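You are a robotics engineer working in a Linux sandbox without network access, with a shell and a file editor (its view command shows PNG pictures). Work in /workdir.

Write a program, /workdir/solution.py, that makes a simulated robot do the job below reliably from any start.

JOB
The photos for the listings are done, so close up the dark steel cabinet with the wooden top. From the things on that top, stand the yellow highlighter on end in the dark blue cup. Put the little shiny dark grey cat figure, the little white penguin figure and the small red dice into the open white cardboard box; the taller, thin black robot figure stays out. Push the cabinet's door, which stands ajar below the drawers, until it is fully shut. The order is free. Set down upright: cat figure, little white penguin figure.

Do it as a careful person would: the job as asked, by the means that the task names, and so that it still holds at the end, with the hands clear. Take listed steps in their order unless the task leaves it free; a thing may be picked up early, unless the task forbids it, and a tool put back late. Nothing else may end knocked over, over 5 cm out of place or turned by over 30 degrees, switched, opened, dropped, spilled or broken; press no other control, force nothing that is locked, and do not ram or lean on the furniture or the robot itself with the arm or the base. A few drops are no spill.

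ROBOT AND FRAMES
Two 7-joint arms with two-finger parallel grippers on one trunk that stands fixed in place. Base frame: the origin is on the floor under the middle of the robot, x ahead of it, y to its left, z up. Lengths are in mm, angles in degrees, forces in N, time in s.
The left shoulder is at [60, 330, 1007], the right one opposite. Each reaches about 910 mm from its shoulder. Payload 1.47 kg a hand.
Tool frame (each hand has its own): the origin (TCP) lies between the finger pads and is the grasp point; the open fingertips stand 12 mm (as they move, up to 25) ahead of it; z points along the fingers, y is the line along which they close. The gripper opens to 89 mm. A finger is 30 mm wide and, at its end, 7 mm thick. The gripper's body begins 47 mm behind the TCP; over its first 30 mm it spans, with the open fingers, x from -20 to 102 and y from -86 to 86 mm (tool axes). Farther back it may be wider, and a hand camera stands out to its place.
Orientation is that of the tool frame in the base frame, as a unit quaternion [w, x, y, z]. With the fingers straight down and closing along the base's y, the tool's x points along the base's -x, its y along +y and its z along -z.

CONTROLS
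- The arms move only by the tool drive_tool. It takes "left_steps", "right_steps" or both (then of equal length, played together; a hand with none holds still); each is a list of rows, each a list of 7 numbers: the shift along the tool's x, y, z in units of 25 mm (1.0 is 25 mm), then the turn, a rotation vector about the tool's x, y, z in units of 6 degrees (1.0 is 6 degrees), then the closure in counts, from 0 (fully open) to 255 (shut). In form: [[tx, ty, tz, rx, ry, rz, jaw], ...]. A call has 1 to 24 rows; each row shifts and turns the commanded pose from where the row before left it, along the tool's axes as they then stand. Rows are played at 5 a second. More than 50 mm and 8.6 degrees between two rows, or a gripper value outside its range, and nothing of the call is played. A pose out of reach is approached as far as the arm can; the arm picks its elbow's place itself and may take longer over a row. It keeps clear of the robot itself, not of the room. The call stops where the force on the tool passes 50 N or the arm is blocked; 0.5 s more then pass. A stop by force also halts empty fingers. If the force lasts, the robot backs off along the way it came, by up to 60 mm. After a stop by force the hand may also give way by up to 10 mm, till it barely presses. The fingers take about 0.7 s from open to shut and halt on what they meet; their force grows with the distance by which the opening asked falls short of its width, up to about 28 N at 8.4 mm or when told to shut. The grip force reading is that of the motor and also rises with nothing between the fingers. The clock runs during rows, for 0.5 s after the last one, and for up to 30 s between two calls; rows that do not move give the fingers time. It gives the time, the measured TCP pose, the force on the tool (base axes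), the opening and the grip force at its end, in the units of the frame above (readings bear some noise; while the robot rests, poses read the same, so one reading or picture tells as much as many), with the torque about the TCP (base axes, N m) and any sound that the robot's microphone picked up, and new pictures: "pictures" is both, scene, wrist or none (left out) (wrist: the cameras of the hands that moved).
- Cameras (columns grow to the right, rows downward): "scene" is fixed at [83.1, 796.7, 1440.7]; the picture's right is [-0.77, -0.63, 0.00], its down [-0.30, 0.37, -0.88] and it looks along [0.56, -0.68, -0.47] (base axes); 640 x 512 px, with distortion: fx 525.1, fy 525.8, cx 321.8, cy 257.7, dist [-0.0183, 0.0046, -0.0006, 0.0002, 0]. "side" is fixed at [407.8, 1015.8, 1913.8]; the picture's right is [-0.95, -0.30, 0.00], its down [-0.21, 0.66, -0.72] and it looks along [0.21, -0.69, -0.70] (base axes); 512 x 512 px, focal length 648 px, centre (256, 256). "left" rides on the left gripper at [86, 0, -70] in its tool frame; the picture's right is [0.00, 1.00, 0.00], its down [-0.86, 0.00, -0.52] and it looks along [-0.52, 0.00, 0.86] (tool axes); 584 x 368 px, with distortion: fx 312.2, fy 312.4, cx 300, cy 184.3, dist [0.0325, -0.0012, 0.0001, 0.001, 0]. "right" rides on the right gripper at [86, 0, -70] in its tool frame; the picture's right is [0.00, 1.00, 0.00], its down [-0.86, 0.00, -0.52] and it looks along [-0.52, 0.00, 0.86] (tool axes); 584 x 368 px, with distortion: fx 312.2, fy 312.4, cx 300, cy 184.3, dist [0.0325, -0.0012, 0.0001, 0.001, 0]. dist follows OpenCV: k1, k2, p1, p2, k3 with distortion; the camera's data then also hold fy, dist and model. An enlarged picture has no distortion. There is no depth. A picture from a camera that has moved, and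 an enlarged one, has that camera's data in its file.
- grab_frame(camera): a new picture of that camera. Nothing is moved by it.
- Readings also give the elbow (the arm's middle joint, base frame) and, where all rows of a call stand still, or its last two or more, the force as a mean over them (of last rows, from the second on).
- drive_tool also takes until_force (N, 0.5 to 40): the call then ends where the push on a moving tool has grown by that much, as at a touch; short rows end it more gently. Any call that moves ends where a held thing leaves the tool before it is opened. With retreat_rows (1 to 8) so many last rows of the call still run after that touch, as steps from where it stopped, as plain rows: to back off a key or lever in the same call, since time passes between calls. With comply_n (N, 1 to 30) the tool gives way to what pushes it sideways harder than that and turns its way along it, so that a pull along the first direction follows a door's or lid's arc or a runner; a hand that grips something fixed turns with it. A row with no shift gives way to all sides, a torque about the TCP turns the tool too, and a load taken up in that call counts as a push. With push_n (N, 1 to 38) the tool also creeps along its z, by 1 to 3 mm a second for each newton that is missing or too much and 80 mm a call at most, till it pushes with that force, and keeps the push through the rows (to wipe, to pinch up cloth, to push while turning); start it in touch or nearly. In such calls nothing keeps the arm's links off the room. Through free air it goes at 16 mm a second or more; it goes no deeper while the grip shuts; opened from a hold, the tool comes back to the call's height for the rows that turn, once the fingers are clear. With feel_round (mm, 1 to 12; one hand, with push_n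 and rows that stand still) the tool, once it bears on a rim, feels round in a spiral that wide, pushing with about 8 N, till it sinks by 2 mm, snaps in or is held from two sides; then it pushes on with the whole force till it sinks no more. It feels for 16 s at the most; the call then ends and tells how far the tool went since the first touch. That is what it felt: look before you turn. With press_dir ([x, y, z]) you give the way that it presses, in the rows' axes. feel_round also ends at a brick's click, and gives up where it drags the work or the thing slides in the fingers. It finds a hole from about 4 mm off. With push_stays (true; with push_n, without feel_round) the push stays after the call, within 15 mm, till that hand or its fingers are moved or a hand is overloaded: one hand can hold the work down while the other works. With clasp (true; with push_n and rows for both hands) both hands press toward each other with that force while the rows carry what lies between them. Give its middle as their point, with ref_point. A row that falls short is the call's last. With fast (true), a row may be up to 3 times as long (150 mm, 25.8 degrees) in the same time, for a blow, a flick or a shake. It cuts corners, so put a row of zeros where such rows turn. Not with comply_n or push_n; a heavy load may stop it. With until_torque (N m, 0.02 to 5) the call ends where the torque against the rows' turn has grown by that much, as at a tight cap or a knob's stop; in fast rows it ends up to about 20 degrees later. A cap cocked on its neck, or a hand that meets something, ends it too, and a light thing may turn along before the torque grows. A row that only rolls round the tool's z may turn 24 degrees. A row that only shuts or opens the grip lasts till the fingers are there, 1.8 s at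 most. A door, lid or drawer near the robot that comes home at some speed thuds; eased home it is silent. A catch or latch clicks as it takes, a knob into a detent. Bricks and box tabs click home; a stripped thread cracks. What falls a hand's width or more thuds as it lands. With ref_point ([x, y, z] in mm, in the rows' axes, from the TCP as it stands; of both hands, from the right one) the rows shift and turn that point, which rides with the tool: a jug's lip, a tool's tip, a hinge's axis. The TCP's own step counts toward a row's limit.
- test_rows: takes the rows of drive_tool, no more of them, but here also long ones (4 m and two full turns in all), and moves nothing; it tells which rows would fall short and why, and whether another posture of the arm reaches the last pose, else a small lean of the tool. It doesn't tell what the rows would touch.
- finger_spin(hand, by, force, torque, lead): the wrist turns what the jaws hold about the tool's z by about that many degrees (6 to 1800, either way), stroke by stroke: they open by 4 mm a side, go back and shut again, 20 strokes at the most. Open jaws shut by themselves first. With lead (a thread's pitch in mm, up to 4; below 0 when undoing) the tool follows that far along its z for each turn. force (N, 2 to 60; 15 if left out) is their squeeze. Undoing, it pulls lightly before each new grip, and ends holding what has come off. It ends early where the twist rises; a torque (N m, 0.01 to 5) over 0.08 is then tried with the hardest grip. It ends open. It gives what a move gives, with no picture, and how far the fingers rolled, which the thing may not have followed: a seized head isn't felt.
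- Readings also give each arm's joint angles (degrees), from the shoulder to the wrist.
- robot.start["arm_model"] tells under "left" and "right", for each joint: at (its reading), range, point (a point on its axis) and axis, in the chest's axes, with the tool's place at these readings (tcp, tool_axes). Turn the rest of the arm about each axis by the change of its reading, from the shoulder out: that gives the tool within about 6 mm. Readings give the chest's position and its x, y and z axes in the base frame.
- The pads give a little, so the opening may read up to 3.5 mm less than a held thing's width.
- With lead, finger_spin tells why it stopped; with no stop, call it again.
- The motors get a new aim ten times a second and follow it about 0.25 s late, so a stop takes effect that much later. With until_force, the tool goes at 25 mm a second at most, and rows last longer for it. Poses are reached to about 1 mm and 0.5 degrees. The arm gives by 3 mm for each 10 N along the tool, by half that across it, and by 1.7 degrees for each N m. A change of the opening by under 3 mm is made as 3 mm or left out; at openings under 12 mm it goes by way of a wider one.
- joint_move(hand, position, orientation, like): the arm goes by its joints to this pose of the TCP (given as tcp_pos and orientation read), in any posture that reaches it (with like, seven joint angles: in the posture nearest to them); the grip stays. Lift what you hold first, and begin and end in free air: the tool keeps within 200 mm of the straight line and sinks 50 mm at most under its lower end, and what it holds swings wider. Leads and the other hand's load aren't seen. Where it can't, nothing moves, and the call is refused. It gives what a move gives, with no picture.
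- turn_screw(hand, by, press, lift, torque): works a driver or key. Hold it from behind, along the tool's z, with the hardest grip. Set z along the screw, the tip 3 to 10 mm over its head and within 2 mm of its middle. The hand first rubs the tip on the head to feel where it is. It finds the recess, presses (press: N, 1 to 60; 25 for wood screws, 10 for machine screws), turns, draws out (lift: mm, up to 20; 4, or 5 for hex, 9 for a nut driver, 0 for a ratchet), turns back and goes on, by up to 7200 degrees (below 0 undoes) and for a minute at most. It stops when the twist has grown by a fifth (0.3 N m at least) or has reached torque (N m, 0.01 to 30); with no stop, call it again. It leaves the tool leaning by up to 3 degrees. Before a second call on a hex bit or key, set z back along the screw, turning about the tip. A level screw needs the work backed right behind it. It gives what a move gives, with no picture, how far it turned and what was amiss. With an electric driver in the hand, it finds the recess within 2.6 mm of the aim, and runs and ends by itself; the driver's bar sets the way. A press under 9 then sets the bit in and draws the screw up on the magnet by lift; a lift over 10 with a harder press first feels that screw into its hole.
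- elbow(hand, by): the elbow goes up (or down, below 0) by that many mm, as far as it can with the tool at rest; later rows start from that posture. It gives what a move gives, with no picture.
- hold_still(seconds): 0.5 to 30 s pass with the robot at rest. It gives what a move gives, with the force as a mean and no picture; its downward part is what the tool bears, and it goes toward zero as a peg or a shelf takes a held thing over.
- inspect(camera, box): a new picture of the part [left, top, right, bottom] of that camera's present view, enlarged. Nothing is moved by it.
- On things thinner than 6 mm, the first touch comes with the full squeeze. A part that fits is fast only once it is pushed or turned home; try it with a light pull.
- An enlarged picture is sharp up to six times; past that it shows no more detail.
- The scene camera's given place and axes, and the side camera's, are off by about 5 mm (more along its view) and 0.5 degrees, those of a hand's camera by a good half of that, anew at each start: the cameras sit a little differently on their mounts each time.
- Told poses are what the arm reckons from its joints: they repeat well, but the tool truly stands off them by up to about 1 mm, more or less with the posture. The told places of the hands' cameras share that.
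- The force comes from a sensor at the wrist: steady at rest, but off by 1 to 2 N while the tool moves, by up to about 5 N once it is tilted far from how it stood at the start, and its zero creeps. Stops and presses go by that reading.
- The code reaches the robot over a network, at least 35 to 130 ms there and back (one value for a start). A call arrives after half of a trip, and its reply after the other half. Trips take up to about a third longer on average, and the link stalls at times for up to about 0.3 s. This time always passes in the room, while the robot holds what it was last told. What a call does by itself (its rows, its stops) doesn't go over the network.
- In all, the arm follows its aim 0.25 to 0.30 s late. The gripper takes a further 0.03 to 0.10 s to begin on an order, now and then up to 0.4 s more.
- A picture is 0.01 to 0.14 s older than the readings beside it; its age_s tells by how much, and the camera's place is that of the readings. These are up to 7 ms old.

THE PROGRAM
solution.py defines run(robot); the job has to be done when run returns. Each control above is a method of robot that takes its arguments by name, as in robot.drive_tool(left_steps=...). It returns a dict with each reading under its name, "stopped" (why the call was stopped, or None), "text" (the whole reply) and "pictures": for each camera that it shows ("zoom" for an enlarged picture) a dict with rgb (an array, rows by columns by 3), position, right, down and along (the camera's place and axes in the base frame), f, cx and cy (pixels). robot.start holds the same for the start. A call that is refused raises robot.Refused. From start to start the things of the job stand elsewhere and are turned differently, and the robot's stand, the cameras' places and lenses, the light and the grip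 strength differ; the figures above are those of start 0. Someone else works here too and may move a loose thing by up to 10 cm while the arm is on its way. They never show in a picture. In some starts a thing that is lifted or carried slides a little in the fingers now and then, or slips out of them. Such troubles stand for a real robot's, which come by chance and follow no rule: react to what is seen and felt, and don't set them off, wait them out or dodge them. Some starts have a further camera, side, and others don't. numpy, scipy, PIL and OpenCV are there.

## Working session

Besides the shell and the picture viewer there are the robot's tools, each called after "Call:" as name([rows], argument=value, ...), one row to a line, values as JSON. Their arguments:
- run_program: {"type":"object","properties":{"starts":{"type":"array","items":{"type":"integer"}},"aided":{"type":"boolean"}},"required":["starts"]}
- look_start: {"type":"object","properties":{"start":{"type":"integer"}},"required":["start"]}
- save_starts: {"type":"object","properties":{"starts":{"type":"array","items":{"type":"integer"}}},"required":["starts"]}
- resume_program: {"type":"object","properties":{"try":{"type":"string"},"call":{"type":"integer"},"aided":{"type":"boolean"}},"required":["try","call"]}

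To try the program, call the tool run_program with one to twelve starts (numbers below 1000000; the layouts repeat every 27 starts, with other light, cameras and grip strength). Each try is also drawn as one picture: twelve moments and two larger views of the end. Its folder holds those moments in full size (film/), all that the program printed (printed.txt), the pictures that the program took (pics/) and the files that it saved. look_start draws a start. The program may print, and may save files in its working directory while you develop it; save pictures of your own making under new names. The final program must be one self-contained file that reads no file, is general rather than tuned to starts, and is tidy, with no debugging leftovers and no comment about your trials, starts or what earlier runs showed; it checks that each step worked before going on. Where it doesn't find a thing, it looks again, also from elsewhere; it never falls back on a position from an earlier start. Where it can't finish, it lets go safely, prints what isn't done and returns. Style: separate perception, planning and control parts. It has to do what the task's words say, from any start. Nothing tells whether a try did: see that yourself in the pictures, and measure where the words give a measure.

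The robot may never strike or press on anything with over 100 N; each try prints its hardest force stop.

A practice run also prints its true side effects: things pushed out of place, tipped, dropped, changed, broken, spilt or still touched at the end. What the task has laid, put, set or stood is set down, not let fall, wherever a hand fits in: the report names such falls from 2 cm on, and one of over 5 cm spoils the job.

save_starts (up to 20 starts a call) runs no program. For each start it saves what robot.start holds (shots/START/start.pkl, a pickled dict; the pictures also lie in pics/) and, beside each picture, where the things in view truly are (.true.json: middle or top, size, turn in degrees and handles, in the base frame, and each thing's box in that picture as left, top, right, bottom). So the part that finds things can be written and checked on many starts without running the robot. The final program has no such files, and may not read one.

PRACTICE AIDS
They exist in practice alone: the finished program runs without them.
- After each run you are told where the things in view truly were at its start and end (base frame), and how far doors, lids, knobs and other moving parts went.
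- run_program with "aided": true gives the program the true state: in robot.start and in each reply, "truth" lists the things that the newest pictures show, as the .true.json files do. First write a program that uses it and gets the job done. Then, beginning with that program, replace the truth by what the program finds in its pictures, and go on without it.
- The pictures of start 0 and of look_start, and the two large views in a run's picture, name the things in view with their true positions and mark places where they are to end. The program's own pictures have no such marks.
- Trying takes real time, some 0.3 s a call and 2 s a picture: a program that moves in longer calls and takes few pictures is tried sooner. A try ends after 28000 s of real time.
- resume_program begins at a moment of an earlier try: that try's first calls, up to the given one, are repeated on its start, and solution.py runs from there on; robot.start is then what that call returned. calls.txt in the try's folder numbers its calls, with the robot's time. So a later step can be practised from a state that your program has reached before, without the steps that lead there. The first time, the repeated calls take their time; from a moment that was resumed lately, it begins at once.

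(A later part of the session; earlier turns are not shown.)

```bash
cd /workdir && cat src/34_grasps.py src/36_door.py
```

```text
# ---- Grips and set-downs.

# Ways to hold a thing: the tool's pose in its frame, the height of the pinched point on its axis, a cost.
Grips = namedtuple("Grips", "tool height cost")
# Ways to stand at a thing: its pose, the tool's poses from there up into free air, the index of the grip,
# the jaws' opening, a cost, and the arm's postures below and above.
Stances = namedtuple("Stances", "thing way grip opening cost low high")
Move = namedtuple("Move", "name hand grip takes rest cost")
WAY_STEPS = np.array([0, 0.12, 0.3, 0.6, 1])
RELAY_COST = 3.0


def select(rows, index):
    return type(rows)(*(field[index] for field in rows))


def ranked(*parts):
    """The feasible stances of all parts, the cheapest first."""
    every = Stances(*map(np.concatenate, zip(*parts)))
    return select(every, np.argsort(every.cost)[:np.isfinite(every.cost).sum()])


def grip_at(height, angle, pad_x, pad_z):
    """Tool pose in a thing's frame: the axis point at `height` lies at (pad_x, pad_z) between the pads."""
    return shift(z=height) @ leaning(angle) @ shift(-pad_x, 0, -pad_z)


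def low_pad_point(tilt, height):
    """Middle of the leaning pad at `height` above its lowest corner."""
    c, s = np.cos(np.radians(tilt)), abs(np.sin(np.radians(tilt)))
    back, front = -height * s / c, min(height * c / max(s, 1e-6), (2 * PAD_HALF_WIDTH - height * s) / c)
    ahead = (back + front) / 2
    x = -PAD_HALF_WIDTH + height * s + ahead * c
    return (x if tilt >= 0 else -x), fingertip(16) - height * c + ahead * s


def grips_for(name):
    shape, grips, tilts = SHAPES[name], [], (0, 15, 25, 34, 41, 48, 55)
    for tilt, rise in product(tilts, (0, 4.5) if name == DICE else ()):
        tool = grip_at(9.5 + rise, tilt, *low_pad_point(tilt, 8.0))
        grips.append((tool, 9.5, rise / 5 + 0.4 * (tilt / 45) ** 2))
    for tilt, (rank, height) in product(tilts, enumerate(shape.standing_holds)):
        tool = grip_at(height, tilt, -8 * min(1, tilt / 25), fingertip(16) - 8)
        grips.append((tool, height, 0.33 * rank + 0.4 * (tilt / 45) ** 2))
    for height, tilt, side in product(shape.lying_holds, (-38, -20, 0, 20, 35, 48, 60), (-90, 90)):
        tool = grip_at(height, tilt + side, *low_pad_point(tilt, shape.lying_height - 1.0))
        grips.append((tool, height, 2.0 * (name != PEN or height < PEN_CAP)))
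    return Grips(*map(np.array, zip(*grips)))


def look_alikes(name, pose):
    """Poses of a resting thing that are all the same to the jaws."""
    if name in FIGURES and is_upright(pose):
        return pose @ turn("z", np.arange(0, 360, 10))
    return pose @ turn("z", np.arange(0, 360, 90 if name == DICE else 180))


def ways_up(hand, name, things, tools, lift):
    """Tool poses that rise by `lift`; near the end of the arm's reach they swing back about the thing's foot."""
    ends = np.einsum("nij,ej->nei", things[:, :3], [(0, 0, 0, 1), (0, 0, SHAPES[name].length, 1)])
    foot = np.where(np.abs(things[:, 2:3, 2]) > 0.5, ends[np.arange(len(ends)), ends[..., 2].argmin(1)], ends.mean(1))
    outward = heading(foot - SHOULDER[hand])
    frame = shift(*foot.T) @ turn("z", outward)
    local = turn("z", -outward) @ moved(tools, -foot)
    swing = np.clip(0.25 * (wrist_distance(hand, moved(tools, lift)) - 600), 0, 25)
    return np.stack([moved(frame @ turn("y", -swing * f ** 2) @ local, f * lift) for f in WAY_STEPS], 1)


def stances(space, name, things, grip, cost, grips, opening, floor, lift, group=0, tries=24):
    """The best few stances for each grip and group, out of the thing's candidate poses with the given grips."""
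    tools, cost = things @ grips.tool[grip], cost.astype(float)
    reach, group = wrist_distance(space.hand, tools), grip + len(grips.cost) * np.broadcast_to(group, grip.shape)
    cost += 1.5 * shortfall(-reach, -590, -MOST_WRIST_DISTANCE) + shortfall(reach, 280, 170)
    keep = np.flatnonzero(np.isfinite(cost) & (tools[:, 2, 2] < -0.2))

    def narrowed(extra):
        cost[keep] += extra
        return keep[np.isfinite(cost[keep])]

    for spheres, wanted, least in ((pad_spheres(16)[::7], 0.1, 0.0), (housing_spheres(opening), 10, 4)):
        heights = tools[keep, 2, :3] @ spheres[:, :3].T + tools[keep, 2, 3:] - spheres[:, 3]
        keep = narrowed(shortfall(heights.min(1) - floor, wanted, least))
    keep = narrowed(2.5 * shortfall(gripper_gap(tools[keep], opening, space.obstacles), 12, 3))
    keep = best_of_groups(keep, cost, group, 3 * tries)
    way = ways_up(space.hand, name, things[keep], tools[keep], lift(things[keep], tools[keep]))
    gaps = gripper_gap(way.reshape(-1, 4, 4), opening, space.obstacles).reshape(-1, len(WAY_STEPS))
    total = cost[keep] - 2.5 * shortfall(gaps[:, 0], 12, 3) + 2.5 * shortfall(gaps.min(1), 12, 3)
    spheres, held = SHAPES[name].spheres, way @ np.linalg.inv(grips.tool[grip[keep]])[:, None]
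    room = least_gap(space.obstacles, carried(held.reshape(-1, 4, 4), spheres), spheres[:, 3]).reshape(gaps.shape)
    total += shortfall(room.min(1) - np.minimum(room[:, 0], 8), 0, -4)
    best = best_of_groups(np.flatnonzero(np.isfinite(total)), total, group[keep], tries)
    extra, low, high = space.postures(way[best, 0], way[best, -2], way[best, -1])
    chosen = keep[best]
    return ranked(Stances(things[chosen], way[best], grip[chosen], np.full(len(best), opening), total[best] + extra, low, high))


def best_of_groups(index, cost, group, count):
    index = index[np.lexsort((cost[index], group[index]))]
    rank = np.arange(len(index)) - np.searchsorted(group[index], group[index])
    return index[rank < count]


def straight_up(_, tools):
    """Offsets that lift the tools, drawing leaning ones back a little."""
    return 74 * (UP - 0.3 * tools[:, :3, 2] * (1, 1, 0))


def out_of_cup(things, _):
    """Offsets that draw the highlighter out with its lower end well inside the rim."""
    axis = things[:, :3, 2] * np.sign(things[:, 2:3, 2])
    return 124 * (UP + 0.4 * axis * (1, 1, 0))


def takes(world, space, name, grips):
    """Stances that pick the thing up. Jaws that close askew on a lying thing turn it about the pinched point."""
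    pose, alike = world.things[name], look_alikes(name, world.things[name])
    boxed = world.in_box(middle(name, pose))
    opening, floor, found = SHAPES[name].take_opening - 6 * boxed, TOP + BOX_FLOOR * boxed, []
    choices = [((0,), opening)] if len(alike) > 4 else [((-24, -12, 0, 12, 24), opening), ((-56, -45, -34, 34, 45, 56), opening + 20)]
    for angles, width in choices:
        which, grip, askew = grid(np.arange(len(alike)), np.arange(len(grips.cost)), angles)
        pinched = pose[:3, 3] + grips.height[grip, None] * pose[:3, 2]
        things = shift(*pinched.T) @ turn("z", askew) @ moved(alike[which], -pinched)
        spheres = SHAPES[name].spheres
        room = least_gap(space.obstacles, carried(things, spheres), spheres[:, 3])
        cost = np.where(askew == 0, 0, (np.abs(askew) / 22) ** 1.5 + shortfall(room, 10, 2))
        found.append(stances(space, name, things, grip, cost, grips, width, floor, straight_up))
    return ranked(*found)


def fall_cost(height):
    """Cost of letting a thing go above its floor, where the hand does not fit any lower."""
    return height / 7 + 4.0 * (height > 18)


def box_puts(world, space, name, grips):
    """Stances that set the thing down in the box, a few for each part of its floor. A far box is searched more finely."""
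    box, spheres = world.things[BOX], SHAPES[name].spheres
    distance = norm(box[:3, 3] - SHOULDER[space.hand])
    step, yaws = (5, np.arange(-56, 57, 8)) if distance > 780 else (10, np.arange(-90, 91, 15))
    spots = np.c_[tuple(grid(np.arange(-60, 61, step), np.arange(-40, 41, step), [0]))]
    spot, yaw, drop = grid(np.arange(len(spots)), yaws, (0, 6, 12, 17, 26) if name == DICE else (0,))
    x, y, _ = apply(box, spots[spot]).T
    things = shift(x, y, TOP + BOX_FLOOR + drop) @ turn("z", yaw + heading(box[:3, 3] - SHOULDER[space.hand]))
    cost = fall_cost(drop) + 2 * shortfall(least_gap(space.obstacles, carried(things, spheres), spheres[:, 3]), 16, 6)
    part = np.unique(np.floor(spots / (3 * step)), axis=0, return_inverse=True)[1].ravel()
    which, grip = grid(np.flatnonzero(np.isfinite(cost)), np.arange(len(grips.cost)))
    leaning_away = turn("z", np.where(grips.tool[:, 0, 2] < -0.1, 180, 0))
    return stances(space, name, things[which] @ leaning_away[grip], grip, cost[which], grips, SHAPES[name].release_opening,
                   TOP + BOX_FLOOR, straight_up, part[spot[which]], tries=1)


def cup_puts(world, space, grips):
    """Stances that stand the highlighter in the cup, on either end."""
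    shape, wall = SHAPES[PEN], [cup_wall(np.eye(4))]
    flip, lean, foot, drop = grid((0, 1), np.arange(-24, 25, 4), np.arange(-20, 21, 4), (0, 4, 8, 12, 16, 24))
    ends = np.array([np.eye(4), shift(z=shape.length) @ turn("y", 180)])
    rim_of_cap = 8 * np.abs(np.sin(np.radians(lean))) * (1 - flip)
    inside = shift(foot, 0, CUP_FLOOR + drop + rim_of_cap) @ turn("y", lean) @ ends[flip]
    cost = fall_cost(drop) + (lean / 30) ** 2 + (foot / 25) ** 2
    cost += shortfall(least_gap(wall, carried(inside, shape.spheres), shape.spheres[:, 3]), 10, 3)
    which, grip = grid(np.flatnonzero(np.isfinite(cost)), np.arange(len(grips.cost)))
    tools = inside[which] @ grips.tool[grip]
    fit = cost[which] + 2.5 * shortfall(gripper_gap(tools, shape.release_opening, wall), 12, 3)
    best = best_of_groups(np.flatnonzero(np.isfinite(fit)), fit, 100 * grip + lean[which], 1)
    pick, yaw = grid(best, np.arange(0, 360, 12))
    things = shift(*world.things[CUP][:3, 3]) @ turn("z", yaw) @ inside[which[pick]]
    return stances(space, PEN, things, grip[pick], cost[which[pick]], grips, shape.release_opening, TOP + CUP_FLOOR, out_of_cup)


def goal_puts(world, space, name, grips):
    return cup_puts(world, space, grips) if name == PEN else box_puts(world, space, name, grips)


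def free_spots(world, name, count=7):
    """Roomy spots on the top, apart from each other, where a thing can be put down in between."""
    x, y = grid(np.arange(70, 260, 20), np.arange(-200, 320, 20))
    spots = apply(world.cabinet, np.c_[x, y, np.full(len(x), TOP + 20)])
    room = least_gap(Space(world, HANDS[0], without=(name,)).obstacles, spots.T[..., None], np.zeros(1))
    left, right = (norm(spots - SHOULDER[hand]) for hand in HANDS)
    score = np.minimum(room, 110) - 0.15 * np.abs(left - 600) - 0.1 * np.maximum(right - 700, 0) * (right.min() < 700)
    score[(room < SHAPES[name].length / 2 + 25) | world.in_box(spots)] = -np.inf
    chosen = []
    while len(chosen) < count and np.isfinite(score.max()):
        chosen.append(spots[score.argmax()])
        score[norm(spots - chosen[-1]) < 65] = -np.inf
    return chosen


def resting_poses(world, name, lying):
    """Poses on free spots of the top: upright ones and, if asked for, lying ones."""
    poses = []
    for x, y, _ in free_spots(world, name):
        if name != PEN:
            poses += [shift(x, y, TOP) @ turn("z", yaw) for yaw in ((0, 30, 60) if name == DICE else (0,))]
        if lying:
            poses += [lying_pose(name, x, y, direction) for direction in range(0, 360, 30)]
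    return poses


def top_puts(space, name, rests, grips):
    """Stances at the resting poses, and the index of each one's pose."""
    alike = [look_alikes(name, pose) for pose in rests]
    things, owner = np.concatenate(alike), np.repeat(np.arange(len(rests)), [len(poses) for poses in alike])
    which, grip = grid(np.arange(len(things)), np.arange(len(grips.cost)))
    found = stances(space, name, things[which], grip, np.zeros(len(grip)), grips, SHAPES[name].take_opening, TOP,
                    straight_up, owner[which], tries=2)
    index = {pose.tobytes(): i for pose, i in zip(things, owner)}
    return found, np.array([index[pose.tobytes()] for pose in found.thing], int)


def cheapest(found, grips, rows=0, row_count=1):
    """Least cost of the stances for each row and grip."""
    cost = np.full((row_count, len(grips.cost)), np.inf)
    np.minimum.at(cost, (rows, found.grip), found.cost)
    return cost


def plan_move(world, name):
    """The next pick and place on the cheapest way to the thing's goal, by way of rests on the top if need be."""
    grips = grips_for(name)
    grip_costs = np.tile(grips.cost, len(HANDS))
    spaces = [Space(world.with_idle_arm_parked(hand), hand, without=(name,)) for hand in HANDS]
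    take = [takes(world, space, name, grips) for space in spaces]
    first = np.concatenate([cheapest(found, grips)[0] for found in take]) + grip_costs
    direct = np.concatenate([cheapest(goal_puts(world, space, name, grips), grips)[0] for space in spaces])
    onward, relayed = direct, None
    rests = resting_poses(world, name, lying=not is_upright(world.things[name]))
    if rests and (first + direct).min() > first.min() + RELAY_COST + direct.min():
        puts = [top_puts(space, name, rests, grips) for space in spaces]
        at_rest = np.concatenate([cheapest(found, grips, rows, len(rests)) for found, rows in puts], 1)
        for _ in range(2):
            relayed = at_rest + RELAY_COST + (at_rest + grip_costs + onward).min(1, keepdims=True)
            onward = np.minimum(direct, relayed.min(0))
    best = (first + onward).argmin()
    if not np.isfinite(first[best] + onward[best]):
        return None
    side, grip = divmod(best, len(grips.cost))
    rest = rests[relayed[:, best].argmin()] if onward[best] < direct[best] else None
    return Move(name, HANDS[side], grips.tool[grip], select(take[side], take[side].grip == grip), rest, first[best] + onward[best])


def hindrance(name, poses, later):
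    """What it costs each of the later stances if the thing stands at each of the poses."""
    spheres, way = SHAPES[name].spheres, later.way.reshape(-1, 4, 4)
    costs = []
    for pose in poses:
        gaps = gripper_gap(way, later.opening[0], [balls(placed(pose, spheres))]).reshape(len(later.cost), -1)
        apart = norm((later.thing[:, :3, 3] - pose[:3, 3])[:, :2])
        costs.append(2.5 * shortfall(gaps.min(1), 12, 3) + 2 * shortfall(apart, 42, 29))
    return np.minimum(costs, 30)


def later_puts(world, name, count=60):
    """The best stances for a thing that goes into the box later on."""
    grips, found = grips_for(name), []
    for hand in HANDS:
        some = box_puts(world, Space(world.with_idle_arm_parked(hand), hand, without=(name,)), name, grips)
        found.append(some._replace(cost=some.cost + grips.cost[some.grip]))
    found = ranked(*found)
    spot = np.unique(np.round(found.thing[:, :2, 3] / 15), axis=0, return_inverse=True)[1].ravel()
    return select(found, np.sort(best_of_groups(np.arange(len(spot)), found.cost, spot, 2))[:count])


def plan_puts(world, move, grip, waiting):
    """Stances that set the held thing down, the best first. In the box they leave room for the things that wait."""
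    space, name = Space(world, move.hand, without=(move.name,)), move.name
    grips = Grips(grip[None], np.zeros(1), np.zeros(1))
    if move.rest is not None:
        return top_puts(space, name, [move.rest], grips)[0]
    found = goal_puts(world, space, name, grips)
    if name == PEN or not len(found.cost):
        return found
    later = [(other, later_puts(world, other)) for other in waiting if other not in (name, PEN)]
    later = [(other, puts) for other, puts in later if len(puts.cost)]
    future = [puts.cost + hindrance(name, found.thing, puts) for _, puts in later]
    if len(later) == 2:
        (second, second_puts), (_, third_puts) = later
        future = [future[0] + (future[1][:, None] + hindrance(second, second_puts.thing, third_puts)).min(2)]
    return ranked(found._replace(cost=found.cost + sum(cost.min(1) for cost in future)))


# ---- Pushing the door, and places to look from.

# A way to push the door: the hand, its posture high above the door, the tool's poses from there down to
# a stand-off in front of the door, and its poses with the fingertips on the door as that swings shut.
Push = namedtuple("Push", "hand posture descent swing")
DOOR_STAND_OFF = 35.0


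def door_pushes(world):
    """Ways to push the door shut with the fingertips near its top edge, the best first."""
    radius, height, tilt, steeper, yaw, roll = grid(np.arange(220, 541, 40), (572, 550), (25, 35, 45, 55, 65), (0, 15, 30, 45),
                                                    np.arange(-60, 61, 20), (0, 90, 180, 270))
    pads, housing, swing = pad_spheres(0), housing_spheres(0), []
    cost = ((500 - radius) / 300) ** 2 + (yaw / 70) ** 2 + (tilt / 60) ** 2 + steeper / 60
    cost[tilt - steeper < 10] = np.inf
    for ajar in np.linspace(1, 0, 6):
        contact = shift(0, -radius, height) @ turn("z", yaw) @ leaning(tilt - ajar * steeper) @ turn("z", roll)
        contact[:, 0, 3] -= (carried(contact, pads)[0] + pads[:, 3]).max(1)
        swing.append(world.cabinet @ turn("z", -ajar * world.door_angle) @ contact)
        if ajar in (0, 1):
            cost += shortfall(least_gap(door_blocks(np.eye(4), 0), carried(contact, housing), housing[:, 3]), 8, 3)
    outward = -DOOR_STAND_OFF * (world.cabinet @ turn("z", -world.door_angle))[:3, 0]
    descent = [moved(swing[0], outward + rise * UP) for rise in (420, 280, 180, 90, 0)]
    stages, found = descent + swing, []
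    over_door = block(world.cabinet, (-5, -1300, DOOR_TOP), CARCASS[1])
    for hand in HANDS:
        space = Space(world.with_idle_arm_parked(hand), hand, door=False)
        reach = np.array([wrist_distance(hand, stage) for stage in stages])
        total, least = cost + shortfall(-reach.max(0), -580, -635), np.full(len(cost), 35.0)
        for stage in stages[::-1]:
            keep = np.flatnonzero(np.isfinite(total) & (least > 16))
            least[keep] = np.min([least[keep], gripper_gap(stage[keep], 0, space.obstacles + space.stand, 35.0),
                                  gripper_gap(stage[keep], 0, [over_door], 35.0) + 10], 0)
        total += shortfall(least, 35, 16)
        keep = np.argsort(total)[:min(500, np.isfinite(total).sum())]
        extra, _, postures = space.postures(*(stage[keep] for stage in stages[::-1]))
        unfolding = norm((postures - PARKED[hand]) * JOINT_SWEEP) / 2500
        for i, c, q in zip(keep, total[keep] + extra + unfolding, postures):
            if np.isfinite(c):
                found.append((c, Push(hand, q, [stage[i] for stage in descent], [stage[i] for stage in swing])))
    return [push for _, push in sorted(found, key=lambda pair: pair[0])]


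def viewpoints(space, target, distance, slant=15.0, toward=None):
    """Postures in which the hand's camera looks at the target, the best first.

    The camera is to be about `distance` away, leaning by `slant` from the vertical, facing about `toward`.
    """
    outward = heading(target - SHOULDER[space.hand])
    yaw, lean, scale = grid(np.arange(-100, 101, 20), np.arange(-30, 66, 10), (0.85, 1, 1.2, 1.5))
    on_axis = CAMERA_PLACE + distance * scale[:, None] * CAMERA_ALONG
    tools = shift(*target) @ turn("z", outward + yaw) @ leaning(lean + CAMERA_TILT) @ shift(*-on_axis.T)
    off_course = yaw if toward is None else np.degrees(wrapped(np.radians(outward + yaw - toward)))
    cost = (off_course / 45) ** 2 + ((lean - slant) / 15) ** 2 + (np.log(scale) / 0.2) ** 2
    reach = wrist_distance(space.hand, tools)
    cost += shortfall(-reach, -590, -635) + shortfall(reach, 280, 190)
    keep = np.flatnonzero(np.isfinite(cost))
    cost[keep] += 2 * shortfall(gripper_gap(tools[keep], FULL_OPENING, space.obstacles + [space.carcass], 50.0), 50, 25)
    keep = np.argsort(cost)[:min(40, np.isfinite(cost).sum())]
    extra, postures, _ = space.postures(tools[keep])
    return postures[np.argsort(cost[keep] + extra)[:np.isfinite(extra).sum()]]
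```

```bash
cd /workdir && cat src/40_control.py src/50_job.py x_dev.py x_aid.py build.py vw.py pt.py off.py lg.py
```

```text
# ======================================================================================
# CONTROL
# ======================================================================================

class Rig:
    """The robot's controls, in terms of poses and postures."""

    ROW_SHIFT, ROW_TURN, MOST_ROWS, SHUT = 25.0, 6.0, 24, 255
    LONGEST_HOP = np.radians(28)

    def __init__(self, robot):
        self.robot, self.readings, self.postures = robot, {}, {}
        self.closure = dict.fromkeys(HANDS, 0)
        self.note(robot.start)

    def note(self, reply):
        self.readings.update(reply)
        for hand in HANDS:
            self.postures[hand] = np.radians(READING_ZERO + READING_SIGN[hand] * self.readings[f"{hand}_joint angles"])

    def call(self, control, **arguments):
        try:
            reply = getattr(self.robot, control)(**arguments)
        except self.robot.Refused as refusal:
            raise Setback(f"{control} was refused: {refusal}") from refusal
        self.note(reply)
        return reply

    def pose(self, hand):
        pose = shift(*self.readings[f"{hand}_tcp_pos"])
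        pose[:3, :3] = Rotation.from_quat(np.roll(self.readings[f"{hand}_orientation"], -1)).as_matrix()
        return pose

    def opening(self, hand):
        return self.readings[f"{hand}_gripper_width"]

    def force(self, hand):
        return np.array(self.readings[f"{hand}_wrist_force"])

    def holds_something(self, hand):
        return self.closure[hand] == self.SHUT and self.opening(hand) > 4

    def play(self, hand, rows, **options):
        """Play rows of shifts and turns. Returns why they were stopped, or None."""
        rows = [[float(value) for value in row] + [self.closure[hand]] for row in rows]
        for first in range(0, len(rows), self.MOST_ROWS):
            stopped = self.call("drive_tool", **{f"{hand}_steps": rows[first:first + self.MOST_ROWS]}, **options)["stopped"]
            if stopped:
                return stopped
        return None

    def follow(self, hand, poses, pace=16.0, **options):
        """Drive the tool straight from pose to pose, by `pace` mm a row at most."""
        here, rows = self.pose(hand), []
        for pose in poses:
            distance, angle = pose_gap(here, pose)
            count = int(max(distance / pace, angle / 4)) + 1
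            for there in blend(here, pose, np.arange(1, count + 1) / count):
                step, here = np.linalg.inv(here) @ there, there
                twist = Rotation.from_matrix(step[:3, :3]).as_rotvec(degrees=True)
                rows.append([*step[:3, 3] / self.ROW_SHIFT, *twist / self.ROW_TURN])
        return self.play(hand, rows + [np.zeros(6)] * ("until_force" not in options), **options)

    def reach(self, hand, poses, pace=16.0, **options):
        """Like follow, but the last pose has to be reached."""
        stopped = self.follow(hand, poses, pace, **options)
        distance, angle = pose_gap(self.pose(hand), poses[-1])
        if stopped or distance > 4 or angle > 3:
            raise Setback(f"the {hand} hand fell short by {distance:.0f} mm: {stopped or 'out of reach'}")

    def run_through(self, hand, postures):
        """Take the arm through the postures by its joints, in hops short enough to keep to the straight lines."""
        for start, end in zip(postures, postures[1:]):
            for q in np.linspace(start, end, int(np.abs(end - start).max() / self.LONGEST_HOP) + 2)[1:]:
                pose = tool_at(hand, q)
                stopped = self.call("joint_move", hand=hand, position=pose[:3, 3].tolist(),
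                                    orientation=np.roll(Rotation.from_matrix(pose[:3, :3]).as_quat(), 1).tolist(),
                                    like=(READING_SIGN[hand] * (np.degrees(q) - READING_ZERO)).tolist())["stopped"]
                if stopped or np.abs(self.postures[hand] - q).max() > np.radians(12):
                    raise Setback(f"the {hand} arm left its path: {stopped or 'it took another posture'}")

    def set_opening(self, hand, opening):
        closure = int(np.interp(opening, (0, 18.7, 54.1, 88.9), (self.SHUT, 200, 100, 0)))
        if closure != self.closure[hand]:
            self.closure[hand] = closure
            self.play(hand, [np.zeros(6)])


# ======================================================================================
# THE JOB
# ======================================================================================

class Job:
    ORDER = (PEN, DICE, PENGUIN, CAT)

    def __init__(self, robot):
        self.rig = Rig(robot)
        self.eyes = Eyes(self.rig)
        self.world = self.eyes.first_look()
        self.held = None

    def travel(self, hand, goal, name=None, grip=None):
        """Bring the arm into a posture, with the named thing in its grip if it holds one."""
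        load = None if name is None else placed(np.linalg.inv(grip), SHAPES[name].spheres)
        space = Space(self.world, hand, without=(name,))
        path = free_path(space, self.rig.postures[hand], goal, self.rig.opening(hand), load)
        if path is None:
            raise Setback(f"no free way for the {hand} arm")
        self.rig.run_through(hand, path)

    def park(self, hand):
        if np.abs(self.rig.postures[hand] - PARKED[hand]).max() > 0.1:
            self.travel(hand, PARKED[hand])

    def look(self, hand, target, distance, slant, tag, radius=None):
        self.park(other_hand(hand))
        self.rig.set_opening(hand, 0)
        for q in viewpoints(Space(self.world, hand), target, distance, slant)[:1]:
            self.travel(hand, q)
            self.eyes.update(self.world, hand, tag)
            if radius:
                self.eyes.zoom(hand, target, radius)

    def pick(self, move):
        rig, world, hand, name = self.rig, self.world, move.hand, move.name
        take = select(move.takes, 0)
        self.park(other_hand(hand))
        rig.set_opening(hand, take.opening)
        self.travel(hand, take.high)
        way = take.way
        for stage in (slice(-1, 1, -1), slice(1, None, -1)):
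            before = world.things[name]
            self.eyes.update(world, hand, f"take {name}")
            offset = middle(name, world.things[name]) - middle(name, before)
            if norm(offset) > 12:
                rig.reach(hand, way[-1:])
                raise Setback(f"the {name} has moved")
            way = moved(way, offset)
            rig.reach(hand, way[stage], pace=10)
        self.eyes.note(world, hand, f"at {name}")
        rig.set_opening(hand, 0)
        self.eyes.note(world, hand, f"closed {name}")
        stopped = rig.follow(hand, way[1:], pace=12)
        self.eyes.update(world, hand, f"lifted {name}")
        if not rig.holds_something(hand):
            rig.reach(hand, way[-1:])
            raise Setback(f"the {name} is not in the hand")

    def place(self, move, waiting):
        rig, world, hand, name = self.rig, self.world, move.hand, move.name
        puts = plan_puts(world, move, move.grip, waiting)
        put = select(puts, 0)
        self.travel(hand, put.high, name, move.grip)
        self.eyes.update(world, hand, f"carried {name}")
        self.eyes.zoom("scene", rig.pose(hand)[:3, 3], 75)
        rig.reach(hand, put.way[-1:0:-1], pace=10)
        self.eyes.note(world, hand, f"low {name}")
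        rig.follow(hand, [put.way[0]], pace=1.2, until_force=4)
        self.eyes.note(world, hand, f"down {name}")
        rig.set_opening(hand, max(put.opening, rig.opening(hand) + 10))
        self.eyes.note(world, hand, f"open {name}")
        rig.reach(hand, put.way[1:], pace=10)
        self.eyes.update(world, hand, f"left {name}")
        if name in FIGURES and move.rest is None:
            self.look(hand, world.things[BOX][:3, 3], 260, 20, "inbox", 100)

    def shut_door(self):
        rig, world = self.rig, self.world
        push = door_pushes(world)[0]
        hand = push.hand
        self.park(other_hand(hand))
        rig.set_opening(hand, 0)
        self.travel(hand, push.posture)
        self.eyes.update(world, hand, "door top")
        rig.reach(hand, push.descent, pace=20)
        rig.reach(hand, push.swing[:-1], pace=8)
        inward = world.cabinet[:3, 0]
        stopped = rig.follow(hand, [push.swing[-1], moved(push.swing[-1], 15 * inward)], pace=2, until_force=12)
        say(stopped and stopped[:20], rig.readings.get("heard"), (rig.pose(hand) - push.swing[-1])[:3, 3] @ inward)
        rig.reach(hand, [push.swing[-3], *push.descent[::-1]], pace=20)
        self.eyes.update(world, hand, "door left")
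        rig.call("grab_frame", camera="scene")

    def work(self):
        waiting = list(self.ORDER)
        for y in (280, 70, -130):
            self.look("left", apply(self.world.cabinet, (210, y, TOP)), 420, 25, "survey")
        self.look("left", apply(self.world.cabinet, (-110, -330, DOOR_TOP)), 600, 10, "doorview")
        for _ in range(10):
            if not waiting:
                break
            move = plan_move(self.world, waiting[0])
            if move is None:
                waiting.pop(0)
                continue
            try:
                self.pick(move)
                self.place(move, waiting)
                if move.rest is None:
                    waiting.pop(0)
            except Setback as setback:
                say("SETBACK", setback)
                self.look("left", apply(self.world.cabinet, (210, 70, TOP)), 420, 25, "resurvey")
        self.shut_door()


def run(robot):
    Job(robot).work()


# ---------------- dev logging
import pickle as _pk, time as _tm, traceback as _tb
np.set_printoptions(precision=1, suppress=True, linewidth=170)
LOG = []
TAG = ['']
_call = Rig.call
def _logged(self, control, **a):
    t = _tm.time()
    r = _call(self, control, **a)
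    LOG.append(dict(control=control, args=a, tag=TAG[0], wall=_tm.time() - t, reply={k: v for k, v in {**self.readings, **r}.items()}))
    if 'pictures' not in r: LOG[-1]['reply'].pop('pictures', None)
    return r
Rig.call = _logged
_run = run
def run(robot):
    try:
        _run(robot)
    except Exception:
        print(_tb.format_exc()[-900:])
    _pk.dump(dict(start=robot.start, log=LOG), open('log.pkl', 'wb'))


# ---------------- aided eyes
TN = {'little cat figure': CAT, 'little penguin figure': PENGUIN, 'dice': DICE, 'highlighter': PEN, 'pen cup': CUP, 'brush cup': CUP, 'open white box': BOX, 'open box': BOX}
def say(*a):
    with open('notes.txt', 'a') as f: print(*a, file=f)
class Eyes:
    def __init__(self, rig): self.rig = rig; self.last = {}
    def absorb(self, w, truth):
        for t in truth:
            n = TN.get(t['name'])
            if n is None: continue
            c = t.get('centre', t.get('top')); self.last[n] = t
            lying = n == PEN or (n in FIGURES and t.get('tilt', 0) > 60)
            w.things[n] = lying_pose(n, c[0], c[1], t['yaw'] + 180) if lying else shift(c[0], c[1], TOP) @ turn('z', t['yaw'])
    def first_look(self):
        tr = self.rig.robot.start['truth']
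        t = [x for x in tr if x['name'] == 'second cabinet door'][0]; p = np.array(t['pivot'], float); h = np.array(t['handles'][0]) - p
        a = round(np.degrees(np.arctan2(h[1], h[0]) - np.arctan2(-518, -274)) / 5) * 5
        w = World(shift(*p) @ turn('z', a), self.rig.postures); w.door_angle = 25
        w.things[ROBOT_FIGURE] = w.cabinet @ shift(291, 330, TOP)
        self.absorb(w, tr)
        return w
    def update(self, w, hand, tag):
        TAG[0] = tag
        self.rig.call('grab_frame', camera=hand)
        self.note(w, hand, tag)
        if tag.startswith('take') and not self.rig.pose(hand)[2, 3] < TOP + 75: self.zoom(hand, middle(tag[5:], w.things[tag[5:]]), 70 if PEN in tag else 40)
    def zoom(self, cam, c, rad):
        pc = self.rig.robot.start['pictures'][cam] if cam == 'scene' else self.rig.readings['pictures'][cam]
        d = np.array(c) - pc['position']; z = d @ pc['along']
        u, v = pc['cx'] + pc['f'] * d @ pc['right'] / z, pc['cy'] + pc['f'] * d @ pc['down'] / z; w = pc['f'] * rad / z
        H, W = pc['rgb'].shape[:2]
        try: self.rig.call('inspect', camera=cam, box=[int(max(0, u - w)), int(max(0, v - w)), int(min(W, u + w)), int(min(H, v + w))])
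        except Setback as e: say(e)
    def note(self, w, hand, tag):
        old = dict(self.last); r = self.rig.readings; self.absorb(w, r['truth'])
        T = self.rig.pose(hand); out = ''
        for n, t in self.last.items():
            c = np.array(t.get('centre', t.get('top')))
            if n in tag and n not in (CUP, BOX): out += f" in tool {apply(np.linalg.inv(T), c)} z{c[2]-TOP:.0f} tilt{t.get('tilt')} yaw{t['yaw']:.0f}"
            elif n in old and norm((c - old[n].get('centre', old[n].get('top')))[:2]) > 2.5: out += f" MOVED {n} {c - old[n].get('centre', old[n].get('top'))}"
        if 'door' in tag: out += str([t['now'] for t in r['truth'] if t['name'] == 'second cabinet door'])
        say(f"{self.rig.readings['clock']:.0f} {tag[:13]} w{self.rig.opening(hand)} f{self.rig.force(hand)[2]}{out}")
import sys,glob
mode=sys.argv[1] if len(sys.argv)>1 else ''
s=''.join(open(f).read() for f in sorted(glob.glob('/workdir/src/*.py')))
open('/workdir/sol.py','w').write(s)
if mode=='lib': sys.exit()
for m in sys.argv[1:]: s+=open(f'/workdir/x_{m}.py').read()
open('/workdir/solution.py','w').write(s)
import lg,dev,cv2,numpy as np,time
from sol import *
def spheres(r):
    out=[]
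    for h in HANDS:
        q=np.radians(READING_ZERO+READING_SIGN[h]*np.array(r[h+'_joint angles']));fr=link_frames(h,q[None])
        T=shift(*r[h+'_tcp_pos']);T[:3,:3]=Rotation.from_quat(np.roll(r[h+'_orientation'],-1)).as_matrix();o=r[h+'_gripper_width']
        out+=[np.c_[Space.arm_centres(h,fr)[:,0].T,Space.ARMS[h][1][:,3]],placed(T,np.r_[pad_spheres(o),housing_spheres(o)])]
    return np.concatenate(out)
if __name__=='__main__':
  ims=[]
  for n,s,tag,cam,i in ((8,1,'take penguin figure','lr',1),(8,2,'left penguin figure','lr',0),(8,16,'survey','lr',1),(8,6,'carried dice','lr',0),(8,2,'start','scene',0),(8,13,'start','scene',0)):
    L=lg.log(n,s)
    if tag=='start': r=L['start'];p=r['pictures'][cam]
    else: r,p=[(e['reply'],p) for t,e,c,p in lg.pics(L) if t==tag and c in('left','right')][i]
    t=time.time();v=View(p,spheres(r));print(time.time()-t)
    T=v.tints
    g=lambda *k:(np.stack([(T[x]+1)*127 for x in k],-1)).astype(np.uint8)
    ims+=[(v.rgb*(0.4+0.6*v.clear[...,None])+60*~v.clear[...,None]*np.array([1,0,1])).astype(np.uint8),g('red','yellow','blue'),g('wood','plain','plain'),g('speck','speck','speck')]
  dev.montage([cv2.resize(i,None,fx=270/i.shape[0],fy=270/i.shape[0],interpolation=cv2.INTER_AREA) for i in ims],4,'v/ev.png')
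import lg,dev,time,numpy as np,sys
from sol import *
from vw import spheres
np.set_printoptions(precision=1,suppress=True,linewidth=170)
TN = {'little cat figure': CAT, 'little penguin figure': PENGUIN, 'dice': DICE, 'highlighter': PEN, 'pen cup': CUP, 'brush cup': CUP, 'open white box': BOX, 'open box': BOX}
def tool(r,h):
    T=shift(*r[h+'_tcp_pos']);T[:3,:3]=Rotation.from_quat(np.roll(r[h+'_orientation'],-1)).as_matrix();return T
def tr(r): return {TN[t['name']]:t for t in r['truth'] if t['name'] in TN}
def cab(s):
    p,R,a=dev.frame(s);return shift(*p)@turn('z',a)
def calib(L):
    votes={h:0 for h in HANDS};each={h:[] for h in HANDS}
    for t,e,c,p in lg.pics(L):
        r=e['reply']
        if c in HANDS and r[c+'_gripper_width']<0.5 and (t in('survey','inbox') or c=='right'):
            v=finger_votes(View(p,np.zeros((0,4))),tool(r,c));votes[c]=votes[c]+v
            each[c].append(tuple(np.array(cv2.minMaxLoc(v)[3])-20))
    return {h:np.array(cv2.minMaxLoc(v)[3])-20 if np.ndim(v) else np.zeros(2) for h,v in votes.items()},each
def mk(r,c,p,px):
    err=-(px[c][0]*np.array(p['right'])+px[c][1]*np.array(p['down']))*116/p['f'] if c in px else 0
    return View(p,spheres(r),err)
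RUNS=[(8,s) for s in (1,2,6,8,13,16)]
if __name__=='__main__':
 for n,s in RUNS:
    L=lg.log(n,s);px,each=calib(L);print('start',s,{h:' '.join(f'{a},{b}' for a,b in v) for h,v in each.items()})
    P=[(e['reply'],c,p) for t,e,c,p in lg.pics(L) if t=='survey']
    V=[mk(*x,px) for x in P];T={}
    for r,_,_ in P: T.update(tr(r))
    C=cab(s);f=find_cabinet(V,C@shift(8,-15)@turn('z',1));e=np.linalg.inv(C)@f.pose;print('  cab',e[:2,3],round(heading(e[:3,0]),1))
    w=World(f.pose,{})
    for name in (CUP,BOX,PEN,DICE):
        t=time.time();S=search_for(name,V,w)
        fits=[f for sp in S.seeds({CUP:60,BOX:100}.get(name,15),TOP+{CUP:100,BOX:40}.get(name,10),1) for f in resting_fits(S,name,sp,TOP)]
        f=max(fits,key=lambda f:f.score);w.things[name]=f.pose;tt=T[name]
        yaw=heading(f.pose[:3,2] if name==PEN else f.pose[:3,0]);per=90 if name==DICE else 180
        print('  ',name,(middle(name,f.pose)-tt.get('centre',tt.get('top')))[:2],f"{(yaw-tt['yaw']+per/2)%per-per/2:.1f} sc{f.score:.0f} m{f.match:.2f} sh{f.shown:.2f} n{len(fits)} {time.time()-t:.1f}s")
    Ss={n:search_for(n,V,w) for n in (CAT,PENGUIN,ROBOT_FIGURE)}
    T[ROBOT_FIGURE]=dict(centre=apply(C,(291,330,TOP)))
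    for sp in Ss[CAT].seeds(18,TOP+22,5):
        who=min(Ss,key=lambda n:norm((sp-T[n]['centre'])[:2]));d=norm((sp-T[who]['centre'])[:2]);out=f"   {who[:3]} d{d:.0f}"
        for n,S in Ss.items():
            fs=resting_fits(S,n,sp,TOP);out+=f" | {n[:3]} "+' '.join(f"{f.score:.0f}({f.match:.2f})" for f in fs)
            if n==who:
                li=np.concatenate([v.light[win][(m>0)&(ev[win]>0)] for v,ev,win,m in S.outlines(fs[0].pose)]+[[0]])
                out+=f" err{(fs[0].pose[:3,3]-T[n]['centre'])[:2]} L{np.percentile(li,[50,80]).round(2).tolist()}"
        print(out)
import os,dev,time,sys
from sol import *
np.set_printoptions(precision=1,suppress=True,linewidth=170)
NAMES={CAT:'little cat figure',PENGUIN:'little penguin figure',DICE:'dice',PEN:'highlighter',CUP:'pen cup',BOX:'open white box'}
def world(s):
    p,R,a=dev.frame(s);th=dev.truth(s);d=dev.load(s)
    w=World(shift(*p)@turn('z',a),{});w.door_angle=25
    for n,k in NAMES.items():
        t=th.get(k) or th.get({'pen cup':'brush cup','open white box':'open box'}[k]) or dict(top=[260,640,0],yaw=0);c=t.get('centre',t.get('top'))
        w.things[n]=lying_pose(n,c[0],c[1],t['yaw']+180) if n==PEN else shift(c[0],c[1],TOP)@turn('z',t['yaw'])
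    w.things[ROBOT_FIGURE]=w.cabinet@shift(291,330,TOP)
    for h in HANDS: w.postures[h]=np.radians(READING_ZERO+READING_SIGN[h]*np.array(d[h+'_joint angles']))
    return w
def desc(T):
    z=T[:3,2];return f"tilt{np.degrees(np.arccos(-z[2]))*np.sign(T[2,0]+1e-9):4.0f} az{heading(z if norm(z[:2])>.01 else T[:3,0]):5.0f}"
if __name__=='__main__':
  for s in [int(a) for a in sys.argv[1:]] or range(27):
    w=world(s);todo=[] if os.getenv('DOOR') else [PEN,DICE,PENGUIN,CAT];out=[];t=time.time()
    for it in range(8):
        if not todo: break
        n=todo[0];m=plan_move(w,n)
        if m is None: out.append(n[:3]+' NONE');todo.pop(0);continue
        w=w.with_idle_arm_parked(m.hand)
        p=plan_puts(w,m,m.grip,todo)
        if not len(p.cost): out.append(n[:3]+' NOPUT');todo.pop(0);continue
        out.append(f"{n[:3]} {m.hand[0]}{'' if m.rest is None else '*'} {m.cost:.1f}/{m.takes.cost[0]:.1f} t{desc(m.takes.way[0,0])[4:8].strip()},{desc(p.way[0,0])[4:8].strip()}")
        w.things[n]=p.thing[0]
        if m.rest is None: todo.pop(0)
    w=world(s);t1=time.time();ps=door_pushes(w)
    for h in ():
        sp=Space(w,h);pp=free_path(sp,w.postures[h],PARKED[h],89);out.append(f"park{h[0]} {sp.travel_gap(PARKED[h][None],89)[0]:.0f} {pp and len(pp)}")
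    if ps:
        p=ps[0];w=w.with_idle_arm_parked(p.hand);pp=free_path(Space(w,p.hand),PARKED[p.hand],p.posture,0)
        out.append(f"door {len(ps)} {p.hand[0]} {(np.linalg.inv(w.cabinet)@p.swing[-1])[1:3,3]} {desc(np.linalg.inv(w.cabinet)@p.swing[-1])} {desc(p.swing[0])[:8]} {np.degrees(p.posture).round()} {pp and len(pp)} {time.time()-t1:.1f}s")
    else: out.append('NODOOR')
    print(s,' | '.join(out),f'{time.time()-t:.0f}s',flush=True)
import pickle,glob,numpy as np,dev
def log(n,s=''): return pickle.load(open(glob.glob(f'/workdir/runs/{int(n):03d}_start{s}'+('*' if s=='' else ''))[0]+'/log.pkl','rb'))
def pics(L): return [(e['tag'],e,c,p) for e in L['log'] for c,p in e['reply'].get('pictures',{}).items()]
```

```bash
cd /workdir && python3 build.py lib && (nohup python3 off.py > v/off.txt 2>&1 &) ; cat t13.py t16.py t10.py t11.py
```

```text
from pt import *
import off
for s,tag in ((8,'left dice'),(13,'inbox'),(6,'inbox')):
    L=lg.log(8,s);e=[e for e in L['log'] if e['tag']==tag][-1];r=e['reply']
    w=off.world(s)
    for n,t in tr(r).items():
        if n!=PEN: w.things[n]=shift(*t.get('centre',t.get('top'))[:2],TOP)@turn('z',t['yaw'])
    del w.things[PEN]
    w.postures={h:PARKED[h].copy() for h in HANDS}
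    print(s,[ (h,np.degrees(np.radians(READING_ZERO+READING_SIGN[h]*np.array(r[h+'_joint angles'])))) for h in HANDS])
    m=plan_move(w,PENGUIN if s==8 else CAT);take=select(m.takes,0);sp=Space(w,m.hand)
    print(m.hand,m.rest is not None,np.degrees(take.high),sp.travel_gap(np.array([PARKED[m.hand],take.high]),46))

    a=PARKED['right'].copy();b=a.copy();b[0]=take.high[0];b[6]=take.high[6]
    print('swing',sp.travel_gap(np.linspace(a,b,15),46));print('unfold',sp.travel_gap(np.linspace(b,take.high,15),46))
    print(apply(np.linalg.inv(w.cabinet),tool_poses(link_frames('right',np.linspace(b,take.high,5)))[:,:3,3]).round().tolist())
from pt import *
for n,s in RUNS:
    L=lg.log(n,s);px,each=calib(L)
    P=[(e['reply'],c,p) for t,e,c,p in lg.pics(L) if t=='survey']
    V=[mk(*x,px) for x in P];T={}
    for r,_,_ in P: T.update(tr(r))
    C=cab(s);f=find_cabinet(V,C@shift(8,-15)@turn('z',1));e=np.linalg.inv(C)@f.pose
    T[ROBOT_FIGURE]=dict(centre=apply(C,(291,330,TOP)))
    w=World(f.pose,{});t=time.time();find_things(list(LOOKS),V,w)
    print(s,'cab',e[:2,3],round(heading(e[:3,0]),1),' '.join(f"{k[:4]}{(middle(k,p)-T[k].get('centre',T[k].get('top')))[:2]}{'' if is_upright(p) else 'L'}" for k,p in w.things.items()),f'{time.time()-t:.1f}s')
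    for k in FIGURES: del w.things[k]
    for k in FIGURES: print('    ',k[:4],[f"{f.score:.0f} m{f.match:.2f} l{f.light:.2f} f{f.filled:.2f} {'U' if is_upright(f.pose) else 'L'}" for f in sightings(k,V,w)])
    out='   track'
    for t,e,c,p in lg.pics(L):
        r=e['reply']
        if t.startswith('carried') and c in HANDS:
            k=CUP if PEN in t else BOX;T.update(tr(r));v=mk(r,c,p,px);ww=copy(w);ww.things={a:b for a,b in w.things.items() if a in(BOX,CUP,ROBOT_FIGURE)}
            v.clear&=~v.behind(np.array([[*apply(tool(r,c),(0,0,15)),25]]))
            f=search_for(k,[v],ww).refine(w.things[k],4,0.1)
            out+=f" {k}{(f.pose[:3,3]-T[k].get('centre',T[k].get('top')))[:2]}{(heading(f.pose[:3,0])-T[k]['yaw']+90)%180-90 if k==BOX else 0:.1f} m{f.match:.2f} s{f.shown:.2f}"
    print(out)
import dev,time,numpy as np
from sol import *
from vw import spheres
np.set_printoptions(precision=0,suppress=True,linewidth=170)
A=np.arange(6,61,0.5);ims=[]
for s in range(40):
    d=dev.load(s);sp=spheres(d);p,R,a=dev.frame(s);C=shift(*p)@turn('z',a)
    V={c:View(pc,sp) for c,pc in d['pictures'].items()}
    out=f"{s} yaw{a}"
    for cams in (('scene','left','right'),tuple(V)):
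        W=[V[c] for c in cams]
        f=find_cabinet(W)
        e=np.linalg.inv(C)@f.pose
        ev=door_evidence(W,f.pose,A);i=ev.argmax()
        out+=f" | {e[:2,3]} {heading(e[:3,0]):.1f} m{f.match:.2f} door {A[i]:.1f}:{ev[i]:.1f}/{ev[np.abs(A-A[i])>4].max():.1f}"
    print(out)
    if s in (4,15): ims+=[V['scene'].rgb.astype(np.uint8),np.dstack([(V['scene'].tints['wood']*V['scene'].clear+1)*127]*3).astype(np.uint8)]
dev.montage(ims,4,'v/c.png')
from pt import *
for n,s in RUNS:
    L=lg.log(n,s);px,each=calib(L);print('start',s,{h:' '.join(f'{a},{b}' for a,b in v[:11]) for h,v in each.items()})
    C=cab(s);T=tr(L['start'])
    for t,e,c,p in lg.pics(L):
        r=e['reply'];T.update(tr(r))
        if c in HANDS and t.startswith('take'):
            name=t[5:];tt=T[name]
            if name==DICE and s!=16 and norm(np.array(tt['centre'])-p['position'])<175: continue
            if name in FIGURES and tt['tilt']>30: continue
            w=World(C,{})
            for k in (BOX,CUP):
                if k in T: w.things[k]=shift(*T[k].get('centre',T[k].get('top'))[:2],TOP)@turn('z',T[k]['yaw'])
            v=mk(r,c,p,px);S=search_for(name,[v],w);cc=np.array(tt['centre'],float)
            g=[lying_pose(name,cc[0]+3,cc[1]-3,tt['yaw']+a) for a in (0,180)] if name==PEN else [shift(cc[0]+3,cc[1]-3,TOP)@turn('z',tt['yaw']+5)]
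            f=max((S.refine(x,4,0.3) for x in g),key=lambda f:f.score);Tl=tool(r,c);y=Tl[:3,1];x=np.cross(y,UP);x*=np.sign(x@(cc-Tl[:3,3]*0-v.position+100*Tl[:3,2]*0+0)*0+x@-Tl[:3,0] or 1)
            er=middle(name,f.pose)-cc;er[2]=0;yaw=heading(f.pose[:3,2] if name==PEN else f.pose[:3,0])
            print(f"   {name[:4]} {c[0]} d{norm(v.position-cc):.0f} {er@x:.1f} {er@y:.1f} m{f.match:.2f}",end='')
    print()
```

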